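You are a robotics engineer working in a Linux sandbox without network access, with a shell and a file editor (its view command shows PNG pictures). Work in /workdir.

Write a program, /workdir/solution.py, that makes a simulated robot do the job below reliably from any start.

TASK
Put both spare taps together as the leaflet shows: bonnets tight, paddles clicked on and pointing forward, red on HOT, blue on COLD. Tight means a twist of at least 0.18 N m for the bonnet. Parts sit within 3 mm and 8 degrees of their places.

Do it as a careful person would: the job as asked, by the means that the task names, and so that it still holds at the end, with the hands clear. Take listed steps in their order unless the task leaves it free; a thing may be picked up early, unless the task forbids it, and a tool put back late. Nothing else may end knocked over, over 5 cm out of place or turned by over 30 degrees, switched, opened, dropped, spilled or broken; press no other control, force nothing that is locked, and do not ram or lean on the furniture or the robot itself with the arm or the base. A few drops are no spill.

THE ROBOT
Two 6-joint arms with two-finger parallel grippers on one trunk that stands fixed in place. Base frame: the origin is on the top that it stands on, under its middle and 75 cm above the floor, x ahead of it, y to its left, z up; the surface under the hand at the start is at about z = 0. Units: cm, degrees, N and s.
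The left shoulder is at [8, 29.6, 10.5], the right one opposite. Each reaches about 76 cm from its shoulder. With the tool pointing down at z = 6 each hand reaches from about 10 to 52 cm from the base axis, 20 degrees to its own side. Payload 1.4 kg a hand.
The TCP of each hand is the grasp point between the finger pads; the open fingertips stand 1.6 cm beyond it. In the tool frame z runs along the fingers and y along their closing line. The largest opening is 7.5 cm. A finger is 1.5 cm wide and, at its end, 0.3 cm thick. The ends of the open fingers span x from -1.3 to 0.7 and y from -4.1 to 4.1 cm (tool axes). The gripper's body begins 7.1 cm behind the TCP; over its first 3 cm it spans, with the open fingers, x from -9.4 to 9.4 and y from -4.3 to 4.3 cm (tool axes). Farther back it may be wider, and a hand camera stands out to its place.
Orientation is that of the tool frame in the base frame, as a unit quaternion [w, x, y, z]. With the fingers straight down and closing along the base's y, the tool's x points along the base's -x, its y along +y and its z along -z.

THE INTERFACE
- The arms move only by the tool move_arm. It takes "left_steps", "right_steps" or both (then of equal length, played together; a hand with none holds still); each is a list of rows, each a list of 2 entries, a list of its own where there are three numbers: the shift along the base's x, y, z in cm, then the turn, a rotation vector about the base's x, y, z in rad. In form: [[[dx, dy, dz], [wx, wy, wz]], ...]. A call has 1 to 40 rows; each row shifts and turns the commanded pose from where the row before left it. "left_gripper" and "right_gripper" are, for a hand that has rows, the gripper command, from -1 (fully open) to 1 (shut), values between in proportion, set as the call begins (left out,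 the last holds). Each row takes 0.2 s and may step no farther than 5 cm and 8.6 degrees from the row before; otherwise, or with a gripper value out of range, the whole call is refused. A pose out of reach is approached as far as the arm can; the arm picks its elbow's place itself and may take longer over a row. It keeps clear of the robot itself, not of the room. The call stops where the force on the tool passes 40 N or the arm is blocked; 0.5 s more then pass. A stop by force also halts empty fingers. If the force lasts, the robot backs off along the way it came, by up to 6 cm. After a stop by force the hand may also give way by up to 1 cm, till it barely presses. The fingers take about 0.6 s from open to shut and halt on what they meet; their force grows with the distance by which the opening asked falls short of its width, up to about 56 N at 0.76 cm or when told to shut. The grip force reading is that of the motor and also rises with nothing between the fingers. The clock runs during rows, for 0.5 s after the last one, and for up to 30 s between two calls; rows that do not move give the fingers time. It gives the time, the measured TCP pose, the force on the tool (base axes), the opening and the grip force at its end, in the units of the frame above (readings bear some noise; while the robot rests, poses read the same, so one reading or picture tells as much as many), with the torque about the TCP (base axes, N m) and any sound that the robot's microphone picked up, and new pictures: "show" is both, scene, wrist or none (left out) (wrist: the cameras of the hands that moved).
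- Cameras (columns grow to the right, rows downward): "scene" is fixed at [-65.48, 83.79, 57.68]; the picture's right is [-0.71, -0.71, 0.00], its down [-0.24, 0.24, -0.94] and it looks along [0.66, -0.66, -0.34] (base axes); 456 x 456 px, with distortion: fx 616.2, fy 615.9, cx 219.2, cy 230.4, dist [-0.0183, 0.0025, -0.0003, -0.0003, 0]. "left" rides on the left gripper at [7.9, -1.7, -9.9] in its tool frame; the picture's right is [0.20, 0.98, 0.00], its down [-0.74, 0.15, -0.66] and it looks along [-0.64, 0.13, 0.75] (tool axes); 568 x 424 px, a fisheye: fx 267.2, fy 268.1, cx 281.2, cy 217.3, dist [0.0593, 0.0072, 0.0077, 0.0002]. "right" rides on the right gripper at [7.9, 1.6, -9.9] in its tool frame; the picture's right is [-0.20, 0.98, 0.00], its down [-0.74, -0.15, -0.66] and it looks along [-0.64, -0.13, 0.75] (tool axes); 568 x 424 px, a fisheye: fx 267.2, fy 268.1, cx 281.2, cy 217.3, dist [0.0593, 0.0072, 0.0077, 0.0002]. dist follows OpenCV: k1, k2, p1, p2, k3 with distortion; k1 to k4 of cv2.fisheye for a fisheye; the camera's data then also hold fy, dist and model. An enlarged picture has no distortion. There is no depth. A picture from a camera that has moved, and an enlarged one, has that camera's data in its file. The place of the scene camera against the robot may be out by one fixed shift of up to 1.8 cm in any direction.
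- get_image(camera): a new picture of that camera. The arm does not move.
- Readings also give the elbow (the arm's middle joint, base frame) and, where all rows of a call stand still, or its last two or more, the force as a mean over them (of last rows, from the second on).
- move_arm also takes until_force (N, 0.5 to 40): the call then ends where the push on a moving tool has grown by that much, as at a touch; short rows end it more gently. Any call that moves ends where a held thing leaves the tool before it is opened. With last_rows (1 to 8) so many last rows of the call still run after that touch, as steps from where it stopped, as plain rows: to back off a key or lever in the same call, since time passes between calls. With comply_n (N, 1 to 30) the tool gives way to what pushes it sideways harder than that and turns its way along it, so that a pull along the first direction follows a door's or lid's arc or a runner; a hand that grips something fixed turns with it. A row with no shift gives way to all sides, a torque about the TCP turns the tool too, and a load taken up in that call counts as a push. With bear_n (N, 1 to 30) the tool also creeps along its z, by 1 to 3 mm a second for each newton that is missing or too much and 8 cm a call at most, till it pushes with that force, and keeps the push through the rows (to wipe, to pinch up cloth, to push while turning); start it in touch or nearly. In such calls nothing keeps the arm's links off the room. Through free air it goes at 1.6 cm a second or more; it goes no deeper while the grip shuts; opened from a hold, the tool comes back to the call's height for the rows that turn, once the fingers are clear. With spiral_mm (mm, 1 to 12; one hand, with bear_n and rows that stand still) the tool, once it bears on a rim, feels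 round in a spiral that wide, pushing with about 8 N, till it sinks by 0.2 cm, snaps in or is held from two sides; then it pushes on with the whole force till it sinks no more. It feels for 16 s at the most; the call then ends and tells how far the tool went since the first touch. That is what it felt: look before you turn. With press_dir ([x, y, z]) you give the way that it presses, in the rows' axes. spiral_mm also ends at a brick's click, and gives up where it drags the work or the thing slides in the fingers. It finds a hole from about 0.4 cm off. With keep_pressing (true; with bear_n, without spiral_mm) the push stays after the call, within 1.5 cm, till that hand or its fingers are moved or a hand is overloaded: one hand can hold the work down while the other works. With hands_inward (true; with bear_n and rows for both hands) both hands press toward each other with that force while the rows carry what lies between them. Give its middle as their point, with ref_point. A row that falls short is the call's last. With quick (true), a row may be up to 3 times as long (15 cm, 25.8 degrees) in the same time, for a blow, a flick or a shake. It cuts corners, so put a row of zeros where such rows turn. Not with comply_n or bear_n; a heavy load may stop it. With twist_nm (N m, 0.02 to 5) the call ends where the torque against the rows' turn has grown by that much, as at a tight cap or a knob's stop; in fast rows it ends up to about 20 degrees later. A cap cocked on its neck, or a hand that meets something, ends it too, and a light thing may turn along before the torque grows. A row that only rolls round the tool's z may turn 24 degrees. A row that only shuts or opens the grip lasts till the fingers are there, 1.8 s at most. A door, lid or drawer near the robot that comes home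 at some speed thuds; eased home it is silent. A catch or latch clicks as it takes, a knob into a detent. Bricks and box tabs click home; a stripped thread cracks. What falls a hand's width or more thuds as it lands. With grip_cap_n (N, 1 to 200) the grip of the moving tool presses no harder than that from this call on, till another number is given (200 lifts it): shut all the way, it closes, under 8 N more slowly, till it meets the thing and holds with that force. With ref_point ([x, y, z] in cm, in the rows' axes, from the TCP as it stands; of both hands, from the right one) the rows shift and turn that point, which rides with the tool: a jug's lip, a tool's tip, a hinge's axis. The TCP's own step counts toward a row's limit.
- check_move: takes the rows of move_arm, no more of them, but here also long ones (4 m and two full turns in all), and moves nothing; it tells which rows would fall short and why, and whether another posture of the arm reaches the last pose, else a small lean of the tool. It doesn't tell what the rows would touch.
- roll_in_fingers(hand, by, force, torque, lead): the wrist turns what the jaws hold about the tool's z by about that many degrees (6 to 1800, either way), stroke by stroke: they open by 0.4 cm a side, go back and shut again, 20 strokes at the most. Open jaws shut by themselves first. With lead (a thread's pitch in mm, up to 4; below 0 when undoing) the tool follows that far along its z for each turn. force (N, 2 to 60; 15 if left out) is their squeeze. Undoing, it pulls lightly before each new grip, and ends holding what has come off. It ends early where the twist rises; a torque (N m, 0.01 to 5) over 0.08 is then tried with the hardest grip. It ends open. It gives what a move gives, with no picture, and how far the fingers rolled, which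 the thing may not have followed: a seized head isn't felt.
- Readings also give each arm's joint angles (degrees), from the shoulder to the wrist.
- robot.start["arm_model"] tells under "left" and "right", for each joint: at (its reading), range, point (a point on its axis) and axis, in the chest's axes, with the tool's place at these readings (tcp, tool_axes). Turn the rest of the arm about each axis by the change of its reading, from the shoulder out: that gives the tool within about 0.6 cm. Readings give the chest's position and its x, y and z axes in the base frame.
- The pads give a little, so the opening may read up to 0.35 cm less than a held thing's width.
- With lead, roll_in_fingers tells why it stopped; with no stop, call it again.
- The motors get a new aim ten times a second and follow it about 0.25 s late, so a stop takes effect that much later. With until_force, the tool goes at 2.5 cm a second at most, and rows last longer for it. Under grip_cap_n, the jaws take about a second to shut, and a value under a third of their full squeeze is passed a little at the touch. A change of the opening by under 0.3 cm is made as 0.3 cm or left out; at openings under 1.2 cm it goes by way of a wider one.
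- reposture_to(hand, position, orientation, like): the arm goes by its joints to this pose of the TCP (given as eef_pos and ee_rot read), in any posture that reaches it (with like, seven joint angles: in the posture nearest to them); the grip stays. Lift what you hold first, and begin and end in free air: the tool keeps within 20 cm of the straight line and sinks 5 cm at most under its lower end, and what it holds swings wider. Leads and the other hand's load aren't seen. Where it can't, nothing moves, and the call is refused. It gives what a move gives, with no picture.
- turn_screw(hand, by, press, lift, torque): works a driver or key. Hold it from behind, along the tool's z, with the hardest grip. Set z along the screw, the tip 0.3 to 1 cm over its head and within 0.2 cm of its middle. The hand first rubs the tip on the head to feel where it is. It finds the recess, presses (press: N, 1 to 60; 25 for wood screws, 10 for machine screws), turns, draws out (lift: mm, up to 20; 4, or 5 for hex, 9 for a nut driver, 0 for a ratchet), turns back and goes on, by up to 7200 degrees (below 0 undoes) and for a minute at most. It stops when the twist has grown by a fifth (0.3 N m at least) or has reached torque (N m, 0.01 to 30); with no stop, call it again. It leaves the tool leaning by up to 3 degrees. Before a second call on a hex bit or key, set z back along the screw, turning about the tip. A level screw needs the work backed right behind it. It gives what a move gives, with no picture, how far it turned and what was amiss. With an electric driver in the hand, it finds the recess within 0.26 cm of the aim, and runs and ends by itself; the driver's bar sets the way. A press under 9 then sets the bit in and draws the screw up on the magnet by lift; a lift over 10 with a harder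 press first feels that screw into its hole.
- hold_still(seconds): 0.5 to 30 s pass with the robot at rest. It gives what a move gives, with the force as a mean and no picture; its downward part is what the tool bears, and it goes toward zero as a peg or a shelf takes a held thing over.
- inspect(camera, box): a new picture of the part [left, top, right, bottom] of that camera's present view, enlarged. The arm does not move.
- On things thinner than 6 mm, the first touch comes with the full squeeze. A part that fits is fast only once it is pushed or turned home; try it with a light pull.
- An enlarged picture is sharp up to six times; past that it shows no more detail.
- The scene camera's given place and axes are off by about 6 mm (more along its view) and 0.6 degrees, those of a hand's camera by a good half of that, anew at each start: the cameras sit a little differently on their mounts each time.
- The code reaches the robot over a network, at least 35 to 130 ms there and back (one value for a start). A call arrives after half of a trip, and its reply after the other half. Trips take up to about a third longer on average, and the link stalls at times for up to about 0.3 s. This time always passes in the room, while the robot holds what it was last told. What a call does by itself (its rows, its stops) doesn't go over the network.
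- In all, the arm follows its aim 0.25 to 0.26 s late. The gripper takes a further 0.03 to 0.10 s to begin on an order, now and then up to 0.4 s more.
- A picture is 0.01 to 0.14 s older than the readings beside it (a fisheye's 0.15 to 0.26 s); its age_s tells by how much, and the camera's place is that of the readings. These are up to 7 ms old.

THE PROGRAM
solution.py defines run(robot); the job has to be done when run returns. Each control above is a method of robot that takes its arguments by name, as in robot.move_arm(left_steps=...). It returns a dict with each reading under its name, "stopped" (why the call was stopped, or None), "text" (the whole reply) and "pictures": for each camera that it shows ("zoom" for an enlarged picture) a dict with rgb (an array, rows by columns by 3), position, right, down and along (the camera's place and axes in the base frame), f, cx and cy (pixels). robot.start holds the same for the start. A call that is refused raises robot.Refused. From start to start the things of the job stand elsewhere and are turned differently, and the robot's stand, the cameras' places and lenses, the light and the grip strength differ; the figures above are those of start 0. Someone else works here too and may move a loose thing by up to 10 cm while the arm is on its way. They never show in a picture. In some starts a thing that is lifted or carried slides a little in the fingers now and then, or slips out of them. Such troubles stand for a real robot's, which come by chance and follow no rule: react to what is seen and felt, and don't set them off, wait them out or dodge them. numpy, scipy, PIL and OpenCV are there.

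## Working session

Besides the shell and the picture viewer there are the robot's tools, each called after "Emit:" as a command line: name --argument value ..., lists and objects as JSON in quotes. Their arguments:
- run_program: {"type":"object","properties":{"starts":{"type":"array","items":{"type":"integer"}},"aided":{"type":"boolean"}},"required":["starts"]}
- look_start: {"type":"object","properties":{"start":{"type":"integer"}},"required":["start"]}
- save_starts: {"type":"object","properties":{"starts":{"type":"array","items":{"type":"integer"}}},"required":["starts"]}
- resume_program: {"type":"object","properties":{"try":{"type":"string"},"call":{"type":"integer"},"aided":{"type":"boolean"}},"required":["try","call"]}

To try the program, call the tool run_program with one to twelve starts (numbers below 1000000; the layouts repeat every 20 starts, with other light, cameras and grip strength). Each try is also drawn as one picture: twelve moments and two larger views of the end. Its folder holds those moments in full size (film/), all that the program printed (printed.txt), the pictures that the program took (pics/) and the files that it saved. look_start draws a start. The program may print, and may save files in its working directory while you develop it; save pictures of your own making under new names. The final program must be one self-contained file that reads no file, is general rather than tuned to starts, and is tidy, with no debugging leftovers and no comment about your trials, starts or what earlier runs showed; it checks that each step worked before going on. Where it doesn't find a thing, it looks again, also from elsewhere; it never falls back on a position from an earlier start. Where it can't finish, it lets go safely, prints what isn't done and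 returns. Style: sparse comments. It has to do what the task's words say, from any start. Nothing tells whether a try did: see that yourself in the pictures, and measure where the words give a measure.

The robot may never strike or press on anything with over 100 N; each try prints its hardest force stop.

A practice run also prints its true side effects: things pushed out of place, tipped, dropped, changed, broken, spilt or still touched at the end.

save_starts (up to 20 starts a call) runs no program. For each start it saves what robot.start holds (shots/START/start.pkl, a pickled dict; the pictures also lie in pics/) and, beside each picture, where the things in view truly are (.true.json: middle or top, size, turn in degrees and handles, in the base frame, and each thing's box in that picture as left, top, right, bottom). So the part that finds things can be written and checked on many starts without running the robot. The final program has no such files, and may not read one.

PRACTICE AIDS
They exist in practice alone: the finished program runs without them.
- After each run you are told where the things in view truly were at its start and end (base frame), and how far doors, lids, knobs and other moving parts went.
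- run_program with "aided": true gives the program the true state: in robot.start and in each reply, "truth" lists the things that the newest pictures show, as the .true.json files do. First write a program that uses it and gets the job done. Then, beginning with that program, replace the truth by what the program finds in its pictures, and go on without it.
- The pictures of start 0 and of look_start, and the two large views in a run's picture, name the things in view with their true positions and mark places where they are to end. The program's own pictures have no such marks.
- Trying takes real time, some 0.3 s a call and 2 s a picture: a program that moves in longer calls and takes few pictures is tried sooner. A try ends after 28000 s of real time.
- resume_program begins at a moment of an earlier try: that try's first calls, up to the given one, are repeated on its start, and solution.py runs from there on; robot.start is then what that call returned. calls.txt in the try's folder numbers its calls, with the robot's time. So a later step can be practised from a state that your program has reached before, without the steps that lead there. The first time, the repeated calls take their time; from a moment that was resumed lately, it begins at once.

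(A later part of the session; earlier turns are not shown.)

```bash
cd /workdir && tail -n 45 exp/e3_.py exp/e4_.py exp/e5_.py exp/e6_.py exp/e7_.py exp/e8_.py | cut -c1-330; ls runs
```

```text
==> exp/e3_.py <==
def run(robot):
    x = X(robot); x.fingers(); a = x.arms[1]
    x.go(x.arms[0], x.at(x.arms[0], 0, 20, 14))
    for c in ((10, 21, 16.5), (45, 21, 16.5), (30, 24, 14, 40), (55, 25, 14, -45), (10, 22, 12, 40)):
        x.go(a, x.at(a, *c)); x.learn(a)
    x.pick(a, "seal cup", CUP, (25.9, -23.4), 2.75, 10, 4.0, yaw=-30 * DEG)
    tap = x.aim(a, CUP, "HOT", RIM, 45 * DEG); x.mem["tap"] = tap; x.save("cup")
    for k in range(5):
        x.do(a, "down", a.rows(a.line(shifted(a.pose, -0.28 * UP))), rest=3)
    a.zoom(apply(tap, (0, 0, 7.5)), 2.2)
    x.do(a, "open", [], opening=3.2, rest=5); a.held = None
    x.do(a, "up", a.rows(a.line(shifted(a.pose, 2 * UP)))); a.zoom(apply(tap, (0, 0, 7.0)), 2.2)
    x.save("cupin")

==> exp/e4_.py <==
def run(robot):
    x = X.load(robot, "/workdir/runs/010_start24/cupin.pkl"); a = x.arms[1]
    x.pick(a, "valve stem", STEM, (19.3, -14.5), 4.3, 15, 3.5, yaw=-20 * DEG)
    tap = x.aim(a, STEM, "HOT", RIM - 0.4, 45 * DEG, hs=(3, .7, .7, .7))
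    x.do(a, "down", a.rows(a.line(shifted(a.pose, -1.4 * UP))), until_force=4)
    x.do(a, "down", a.rows(a.line(shifted(a.pose, -1.0 * UP))), until_force=4)
    a.zoom(apply(tap, (0, 0, 7.8)), 2.2)
    x.do(a, "open", [], opening=3.2, rest=5); a.held = None
    x.do(a, "up", a.rows(a.line(shifted(a.pose, 2.5 * UP)))); a.zoom(apply(tap, (0, 0, 7.8)), 2.2)
    x.save("stemin")
    x.pick(a, "spring", SPRING, (22, -29), 2.15, 8, 3.5, yaw=-20 * DEG)
    tap = x.aim(a, SPRING, "HOT", 10.0, 45 * DEG, blocks=placed(pose(p=(0, 0, 5.6)), STEM.solids), hs=(1.5, .3, .3, .3))
    x.do(a, "down", a.rows(a.line(shifted(a.pose, -2.9 * UP))), until_force=4)
    a.zoom(apply(tap, (0, 0, 7.8)), 2.2)
    x.do(a, "open", [], opening=3.2, rest=5); a.held = None
    x.do(a, "up", a.rows(a.line(shifted(a.pose, 3.5 * UP)))); a.zoom(apply(tap, (0, 0, 7.8)), 2.2)
    x.save("springin")
    x.pick(a, "bonnet", BONNET, (30, -23), 2.5, 25, 5.0, yaw=10 * DEG)
    tap = x.aim(a, BONNET, "HOT", 10.0, 110 * DEG, blocks=placed(pose(p=(0, 0, 5.6)), STEM.solids), hs=(1.0, -1.6, -1.6, -1.6))
    x.mem["tap"] = tap; x.save("bonnet")

==> exp/e5_.py <==
def run(robot):
    x = X.load(robot, "/workdir/runs/011_start24/bonnet.pkl"); a = x.arms[1]; tap = x.mem["tap"]
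    def spin(T, ang, dz=0, n=None):
        n = n or int(abs(ang) / (7 * DEG)) + 1
        return [shifted(tap @ pose(turn(-ang * t * UP)) @ inv(tap) @ T, dz * t * UP) for t in np.arange(1, n + 1) / n]
    def look():
        v = a.zoom(apply(tap, (0, 0, 7.8)), 2.8)
        T, s = x.place_fit(v, BONNET, pose(p=(a.pose @ held)[:3, 3]), 0.5, [.3, .3, .3, .03, .03, 1e-3]); t, s2 = x.place_fit(v, TAP, tap, 0.3, [.5, .5, 0.1, .004, .004, 1e-3], placed(T, BONNET.solids))
        print("   seen", T[:3, 3] - t[:3, 3], T[:2, 2] / DEG, round(s, 2), round(s2, 2))
    held = a.held.copy()
    x.do(a, "back", a.rows(spin(a.pose, -45 * DEG)))
    x.do(a, "down", a.rows(a.line(shifted(a.pose, -0.6 * UP))), until_force=4)
    x.do(a, "down", a.rows(a.line(shifted(a.pose, -2.0 * UP))), until_force=4); look()
    x.do(a, "bear", [], rest=6, bear_n=6); look()
    for stroke in range(2):
        for k in range(5):
            r = x.do(a, "turn", a.rows(spin(a.pose, 42 * DEG)), bear_n=6, twist_nm=0.25)
            if r["stopped"]: break
        look()
        if r["stopped"]: break
        x.do(a, "open", [], opening=4.4, rest=3); look()
        x.do(a, "back", a.rows(spin(a.pose, -210 * DEG))); a.grip(0, 25); x.state(a, "grip")
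    x.save("turned")

==> exp/e6_.py <==
def run(robot):
    x = X.load(robot, "/workdir/runs/012_start24/turned.pkl"); a = x.arms[1]; tap = x.mem["tap"]; a.held = None
    def spin(T, ang, dz=0, n=None):
        n = n or int(abs(ang) / (7 * DEG)) + 1
        return [shifted(tap @ pose(turn(-ang * t * UP)) @ inv(tap) @ T, dz * t * UP) for t in np.arange(1, n + 1) / n]
    def centred(z): return pose(tool_turn(yaw_of(a.pose)), (*tap[:2, 3] + [0.05, 0], z))
    def look(z):
        v = a.zoom(apply(tap, (0, 0, 7.6)), 2.8)
        T, s = x.place_fit(v, BONNET, shifted(tap, z * UP), 0.5, [.3, .3, .3, .03, .03, 1e-3]); t, s2 = x.place_fit(v, TAP, tap, 0.3, [.5, .5, 0.1, .004, .004, 1e-3], placed(T, BONNET.solids))
        print("   seen", T[:3, 3] - t[:3, 3], T[:2, 2] / DEG, round(s, 2), round(s2, 2))
    x.do(a, "open", [], opening=4.4, rest=3); a.settle(centred(8.9)); a.settle(centred(8.9)); look(6.4); a.grip(0, 25)
    for stroke in range(6):
        y0 = yaw_of(a.pose)
        r = x.do(a, "turn", a.rows(spin(a.pose, 210 * DEG, -0.17)), twist_nm=0.15); print("   turned", wrap(y0 - yaw_of(a.pose) - np.pi) / DEG + 180)
        if r["stopped"]: break
        x.do(a, "open", [], opening=4.4, rest=3)
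        a.play(a.rows(spin(centred(8.9), -210 * DEG))); a.settle(centred(8.9)); look(6.2 - .17 * stroke); a.grip(0, 25)
    x.save("snug")
    for k in range(14):
        r = x.do(a, "more", a.rows(spin(a.pose, 5 * DEG)), rest=2); print("   yaw", yaw_of(a.pose) / DEG, "truth", [t["yaw"] for t in r["truth"] if t["name"] == "bonnet"])
    look(5.9)

==> exp/e7_.py <==
def run(robot):
    x = X.load(robot, "/workdir/runs/013_start24/snug.pkl"); a = x.arms[1]; tap = x.mem["tap"]; a.held = None
    def spin(T, ang, dz=0, n=None):
        n = n or int(abs(ang) / (7 * DEG)) + 1
        return [shifted(tap @ pose(turn(-ang * t * UP)) @ inv(tap) @ T, dz * t * UP) for t in np.arange(1, n + 1) / n]
    def centred(z, yaw): return pose(tool_turn(yaw), (*tap[:2, 3] + [0.05, 0], z))
    def by(r): return [t["yaw"] for t in r["truth"] if t["name"] == "bonnet" and t["centre"][2] > 5]
    for t in (0.15, 0.2, 0.25, 0.3, 0.4, 0.5, 0.65, 0.8, 1.0, 1.3):
        a.play([], opening=4.4, rest=3); a.play(a.rows(a.arc(a.pose, centred(8.7, 100 * DEG)))); a.settle(centred(8.7, 100 * DEG)); r = a.grip(0, 60); b0 = by(r)
        y0 = yaw_of(a.pose); m0 = a.reading("wrist_torque")[2]
        r = a.play(a.rows(spin(a.pose, 100 * DEG, n=36)), twist_nm=t)
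        print(t, "turned", round((y0 - yaw_of(a.pose)) / DEG, 1), b0, by(r), m0, a.reading("wrist_torque"), a.opening, a.reading("finger_force"), (r["stopped"] or "")[:18], r.get("sound"), [k for k in r if "left" not in k and "right" not in k])

==> exp/e8_.py <==
def run(robot):
    x = X.load(robot, "/workdir/runs/013_start24/snug.pkl"); a = x.arms[1]; tap = x.mem["tap"]; a.held = None
    def spin(T, ang, dz=0, n=None):
        n = n or int(abs(ang) / (7 * DEG)) + 1
        return [shifted(tap @ pose(turn(-ang * t * UP)) @ inv(tap) @ T, dz * t * UP) for t in np.arange(1, n + 1) / n]
    def th(r, n): return [(t["centre"], t["yaw"], t["tilt"]) for t in r["truth"] if t["name"] == n and t["centre"][2] > 5]
    for k in range(2):
        y0 = yaw_of(a.pose); r = a.play(a.rows(spin(a.pose, 40 * DEG, n=16)), twist_nm=0.45); print("turned", (y0 - yaw_of(a.pose)) / DEG, th(r, "bonnet"), r["stopped"])
    a.grip(5); a.move(a.line(shifted(a.pose, 4 * UP))); a.zoom(apply(tap, (0, 0, 8)), 2.8)
    x.pick(a, "red paddle", PADDLE, (32, -32), 1.85, 50, 3.6)
    R = tool_turn(0); R = align(R @ a.held[:3, 2], UP) @ R
    def at(tap, d): return pose(R, tap[:3, 3] + d - R @ a.held[:3, 3])
    x.go(a, at(tap, (1.0, 3.2, 11.0)), z=14); x.learn(a); tap = x.cal.holder @ pose(p=TAPS["HOT"])
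    v = a.zoom(apply(tap, (0, 0, 8.3)), 2.8); blocks = placed(a.pose @ a.held, PADDLE.solids)
    B, s = x.place_fit(v, BONNET, shifted(tap, 6.02 * UP), 0.5, [.5, .5, .1, .004, .004, 1e-3], blocks); print("bonnet", B[:3, 3], s)
    S, s = x.place_fit(v, STEM, shifted(B, -0.5 * UP), 0.1, [.1, .1, .1, .004, .004, 1e-3], blocks + placed(B, BONNET.solids)); print("stem", S[:3, 3], s)
    tap = shifted(B, -6.02 * UP); x.mem["tap"] = tap
    a.move(a.line(at(tap, (0, 0, 10.4)))); a.settle(at(tap, (0, 0, 10.3))); a.look(); x.save("paddle")
    for k in range(10):
        r = x.do(a, "down", [[[0, 0, -0.25], [0, 0, 0]]], rest=2); print(th(r, "red paddle"))
        if a.reading("contact_force")[2] > 28: break
    for k in range(4):
        r = x.do(a, "up", [[[0, 0, 0.3], [0, 0, 0]]], rest=2); print(th(r, "red paddle"), th(r, "valve stem"))
    a.grip(4); a.move(a.line(shifted(a.pose, 3 * UP))); a.zoom(apply(tap, (-1.5, 0, 9)), 4)
    x.go(a, pose(tool_turn(80 * DEG, 30 * DEG), apply(tap, (0, 1, 13)))); a.zoom(apply(tap, (-1, 0, 8.5)), 3.5)
002_start1
003_start15
004_start0
005_start0
005_start1
006_start4
007_start4
008_start1
008_start4
009_start24
010_start24
011_start24
012_start24
013_start24
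014_start24
015_start24
016_start20
016_start23
016_start32
016_start34
016_start38
016_start39
```

```bash
cd /workdir && cut -c1-210 runs/011_start24/printed.txt | head -60; cut -c1-210 runs/012_start24/printed.txt | head -24;  cut -c1-200 runs/015_start24/printed.txt | grep -v "part at" | sed -n 8,45p
```

```text
right holder 0.92 [0.511 0.013 0.152] [-0.075  0.005 -0.362] [28.818 -7.616 -0.024]
valve stem 9 [ 19.635 -13.924   0.603] 0.87 in hand [ 0.003  0.676 13.198]
valve stem 3.0 [ 19.486 -13.962   0.692] 0.88 in hand [ 0.118 -0.132  7.218]
valve stem 0 [ 19.429 -13.952   0.697] 0.88 in hand [ 0.063 -0.063  4.119]
grip right t 73.4 [ 19.513 -13.97    4.804] lean [-0.018 -0.065] F [0.2, -0.1, 0.1] M [0.05, -0.01, 0.01] open 0.5 18.7 None
   held [ 0.054 -0.015  4.079] [1.402 0.367] 0.81
right holder 0.89 [ 0.515 -0.236  0.016] [ 0.282 -0.052  0.007] [28.798 -7.622 -0.024]
   aim 3 off [ 0.05  -0.255  9.767] lean [-0.044 -0.232] held [ 0.054 -0.017  4.069] tap [28.696 -2.53   0.097] 0.66 0.91
   aim 0.7 off [-0.024  0.097  7.367] lean [0.061 0.053] held [ 0.059 -0.016  4.061] tap [28.73  -2.606  0.109] 0.81 0.86
   aim 0.7 off [-0.018  0.076  7.357] lean [0.179 0.128] held [ 0.053 -0.02   4.074] tap [28.749 -2.663  0.156] 0.78 0.87
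   aim 0.7 off [-0.015 -0.075  7.489] lean [-0.059  0.036] held [ 0.051 -0.019  4.072] tap [28.709 -2.584  0.121] 0.72 0.85
down right t 89.0 [28.89  -2.444 10.281] lean [-1.345 -0.772] F [-0.5, 0.0, -0.2] M [-0.03, 0.02, -0.01] open 0.5 18.5 None
      part at [28.772 -2.549  6.212]
down right t 90.2 [28.872 -2.543  9.772] lean [-1.23  -0.729] F [-1.0, -0.7, -0.4] M [-0.03, -0.03, -0.01] open 0.5 19.2 stopped in row 1 (right hand): the force on the tool changed by as much as was asked; the
      part at [28.762 -2.645  5.702]
       stopped in row 1 (right hand): the force on the tool changed by as much as was asked; the commanded pose now lies on the row's line, as far along as the tool got
open right t 92.1 [28.879 -2.542  9.781] lean [-1.236 -0.725] F [0.1, -0.6, 0.4] M [0.0, 0.03, 0.0] open 3.2 0.2 None
      part at [28.768 -2.643  5.711]
up right t 93.2 [28.857 -2.579 12.163] lean [-1.139 -0.697] F [-1.7, -0.3, -0.8] M [0.0, -0.03, 0.0] open 3.2 0.1 None
checkpoint stemin time 93.2 calls 39
right holder 0.92 [-0.381 -0.464  0.301] [-0.43   0.14  -0.108] [28.81  -7.623 -0.025]
spring 9 [ 22.039 -28.456   0.287] 0.72 in hand [ 0.13   0.537 11.523]
spring 3.0 [ 21.85  -28.389   0.424] 0.59 in hand [ 0.209 -0.007  5.257]
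spring 0 [ 21.589 -28.307   0.338] 0.61 in hand [-0.027  0.059  2.426]
grip right t 111.5 [ 21.914 -27.627   2.756] lean [0.404 2.733] F [0.6, -0.5, 25.8] M [0.16, 0.16, 0.01] open 1.16 9.2 None
   held [-0.193 -0.416  2.248] [0.307 3.813] -0.09
right holder 0.89 [ 0.915 -0.199  0.075] [ 0.301  0.011 -0.054] [28.802 -7.627 -0.025]
   aim 1.5 off [-0.121 -0.242 11.469] lean [0.266 0.412] held [-0.211 -0.354  2.207] tap [28.667 -2.579  0.093] 0.02 0.86
   aim 0.3 off [-0.251  0.047 10.19 ] lean [-0.008 -0.29 ] held [-0.265 -0.174  2.304] tap [28.666 -2.516  0.106] 0.42 0.86
   aim 0.3 off [-0.222  0.285 10.212] lean [0.966 0.364] held [-0.316 -0.031  2.385] tap [28.806 -2.649  0.108] 0.54 0.84
   aim 0.3 off [-0.039 -0.042 10.167] lean [1.136 1.18 ] held [-0.343 -0.033  2.431] tap [28.838 -2.635  0.135] 0.55 0.86
down right t 127.4 [28.633 -2.952  9.874] lean [-0.965  2.907] F [1.2, 0.5, 0.4] M [-0.02, 0.01, 0.02] open 1.16 9.8 None
      part at [28.859 -2.609  7.453]
open right t 129.3 [28.717 -2.97   9.904] lean [-0.908  3.064] F [-0.7, -0.9, -0.2] M [0.0, 0.0, 0.0] open 3.16 0.1 None
      part at [28.946 -2.621  7.484]
up right t 130.5 [28.6   -3.099 13.154] lean [-1.089  2.85 ] F [0.3, 0.6, 0.6] M [0.04, -0.02, 0.01] open 3.16 0.0 None
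checkpoint springin time 130.5 calls 76
right holder 0.94 [-0.697  0.03  -0.695] [-0.338  0.026 -0.103] [28.765 -7.643 -0.026]
bonnet 9 [ 29.846 -22.721   0.587] 0.87 in hand [ 0.248  0.134 11.607]
bonnet 3.0 [ 29.715 -22.7     0.646] 0.84 in hand [0.22  0.066 5.431]
bonnet 0 [ 29.737 -22.618   0.692] 0.85 in hand [-0.002  0.098  2.299]
grip right t 146.6 [ 29.747 -22.716   3.001] lean [0.041 0.165] F [0.3, 0.0, -0.5] M [0.04, 0.0, 0.0] open 3.28 24.7 None
   held [ 0.02  -0.022  2.283] [0.349 0.615] 0.86
right holder 0.93 [-0.23  -0.45   0.396] [ 0.25   0.225 -0.275] [28.705 -7.648 -0.023]
   aim 1.0 off [-0.056  0.124 11.164] lean [ 0.127 -0.397] held [ 0.017 -0.012  2.281] tap [28.541 -2.642  0.068] 0.66 0.77
   aim -1.6 off [0.009 0.001 8.321] lean [0.189 0.188] held [ 0.017 -0.009  2.285] tap [28.546 -2.676  0.092] 0.68 0.78
checkpoint bonnet time 156.7 calls 101
real 260 cpu 7 calls 105
back right t 158.9 [28.573 -2.642 10.669] lean [ 0.307 -0.381] F [2.3, 0.9, 0.5] M [0.0, 0.0, -0.01] open 3.28 25.2 None
      part at [28.605 -2.657  8.385]
down right t 159.7 [28.619 -2.671 10.161] lean [ 0.305 -0.371] F [-0.9, 0.4, -0.5] M [0.0, 0.04, -0.03] open 3.28 24.1 None
      part at [28.65  -2.685  7.877]
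down right t 161.1 [28.568 -2.718  9.229] lean [ 0.427 -0.387] F [-0.3, 0.1, -1.0] M [-0.02, -0.01, 0.0] open 3.28 24.6 stopped in row 2 (right hand): the force on the tool changed by as much as was asked; the 
      part at [28.604 -2.732  6.945]
       stopped in row 2 (right hand): the force on the tool changed by as much as was asked; the commanded pose now lies on the row's line, as far along as the tool got
   seen [ 0.044 -0.015  6.827] [ 0.508 -0.454] 0.65 0.73
bear right t 163.2 [28.653 -2.785  9.05 ] lean [ 0.757 -0.462] F [-0.3, -0.8, 5.2] M [-0.03, 0.09, -0.02] open 3.28 24.2 None
      part at [28.703 -2.803  6.766]
   seen [0.053 0.022 6.754] [ 0.403 -0.398] 0.65 0.69
turn right t 165.5 [28.656 -2.759  9.041] lean [ 0.423 -0.782] F [-0.9, 0.3, 4.6] M [-0.08, -0.05, 0.03] open 3.26 24.1 None
      part at [28.687 -2.802  6.756]
turn right t 167.5 [28.643 -2.704  9.021] lean [-0.007 -0.462] F [2.0, 3.2, 9.2] M [-0.08, 0.32, 0.04] open 3.26 23.7 None
      part at [28.646 -2.741  6.737]
turn right t 169.5 [28.682 -2.698  8.99 ] lean [-0.614 -0.14 ] F [0.3, 2.1, 9.1] M [-0.14, -0.24, 0.06] open 3.26 23.4 None
      part at [28.648 -2.719  6.706]
turn right t 171.5 [28.662 -2.748  8.947] lean [-0.623  0.327] F [2.0, 1.8, 6.9] M [-0.24, -0.01, 0.02] open 3.24 23.1 None
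      part at [28.618 -2.74   6.662]
turn right t 173.5 [28.546 -2.766  8.9  ] lean [-0.577  1.054] F [0.5, 0.7, 5.3] M [-0.34, 0.11, 0.06] open 3.24 23.2 None
      part at [28.506 -2.715  6.616]
   seen [ 0.063 -0.037  6.607] [0.034 0.301] 0.79 0.89
open right t 175.2 [28.534 -2.786  8.836] lean [-0.779  0.907] F [-0.4, -0.4, 0.8] M [0.02, -0.01, 0.01] open 4.44 0.1 None
      part at [28.486 -2.742  6.552]
   held [ 0.134 -0.017  1.662] [1.31  0.336] 0.88
right holder 0.91 [-0.757 -0.936  0.076] [ 0.293 -0.24   0.253] [28.708 -7.657 -0.023]
bonnet [28.633 -2.545  6.222] 0.7591726728134881
stem [28.668 -2.507  5.734] 0.9081953781064745
checkpoint paddle time 320.5 calls 32
down right t 321.9 [28.883 -2.53  11.949] lean [-0.958  0.797] F [0.4, 0.2, 0.4] M [-0.03, 0.02, -0.03] open 1.68 42.0 None
[([26.2, -2.8, 11.1], -90.0, 1)]
down right t 323.0 [28.861 -2.561 11.7  ] lean [-1.071  0.686] F [1.0, 1.6, 0.9] M [0.01, -0.01, -0.01] open 1.68 42.7 None
[([26.2, -2.9, 10.8], -90.0, 1)]
down right t 324.2 [28.817 -2.617 11.488] lean [-1.188  0.58 ] F [0.7, 1.7, 0.8] M [-0.04, 0.0, -0.01] open 1.68 41.9 None
[([26.2, -2.9, 10.6], -90.0, 0)]
down right t 325.5 [28.843 -2.631 11.127] lean [-0.961  0.695] F [0.2, 0.1, -0.2] M [0.01, 0.01, -0.01] open 1.68 42.5 None
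[([26.2, -2.9, 10.2], -90.0, 1)]
down right t 326.7 [28.855 -2.585 10.964] lean [-0.954  0.689] F [-0.3, -2.2, 0.4] M [0.01, -0.01, 0.01] open 1.68 42.1 None
[([26.3, -2.9, 10.1], -90.0, 1)]
down right t 327.9 [28.784 -2.595 10.679] lean [-1.068  0.579] F [0.4, 0.3, 0.4] M [0.01, -0.02, 0.03] open 1.68 42.1 None
[([26.2, -2.9, 9.8], -90.0, 1)]
down right t 329.1 [28.823 -2.607 10.528] lean [-1.067  0.578] F [0.3, -0.4, 0.6] M [0.0, 0.04, 0.03] open 1.68 42.0 None
[([26.2, -2.9, 9.6], -90.0, 1)]
down right t 330.2 [28.811 -2.639 10.437] lean [-1.063  0.693] F [1.5, 0.5, 7.1] M [-0.12, 0.0, 0.01] open 1.68 42.1 None
[([26.2, -2.9, 9.6], -91.0, 1)]
down right t 331.4 [28.776 -2.624 10.369] lean [-1.173  1.163] F [2.1, 0.4, 11.3] M [-0.1, 0.03, 0.01] open 1.68 42.3 None
[([26.2, -2.9, 9.6], -91.0, 1)]
down right t 332.6 [28.757 -2.621 10.233] lean [-1.289  1.052] F [1.5, 0.5, 13.1] M [-0.2, 0.0, -0.02] open 1.68 42.2 None
       heard: snap
[([26.2, -3.0, 9.5], -91.0, 1)]
up right t 333.8 [28.783 -2.632 10.299] lean [-1.289  1.169] F [1.9, 0.9, 7.0] M [-0.29, 0.04, -0.02] open 1.68 42.4 None
[([26.2, -3.0, 9.5], -91.0, 1)] [([28.3, -3.0, 7.7], -120.0, 0)]
up right t 335.0 [28.777 -2.612 10.341] lean [-1.29   1.052] F [-2.2, -0.9, -0.4] M [-0.01, 0.02, -0.04] open 1.68 42.1 None
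[([26.2, -3.0, 9.5], -91.0, 1)] [([28.3, -3.0, 7.7], -120.0, 0)]
up right t 336.2 [28.76  -2.652 10.428] lean [-1.174  0.93 ] F [-1.2, -0.6, -6.6] M [-0.21, 0.12, -0.04] open 1.68 42.5 None
[([26.2, -3.0, 9.5], -91.0, 0)] [([28.3, -3.0, 7.7], -120.0, 0)]
up right t 337.4 [28.815 -2.625 10.479] lean [-1.297  0.352] F [-2.1, -1.7, -11.9] M [0.11, 0.08, -0.09] open 1.68 42.2 None
[([26.3, -2.9, 9.5], -91.0, 0)] [([28.3, -3.0, 7.7], -120.0, 0)]
real 178 cpu 3 calls 53
```

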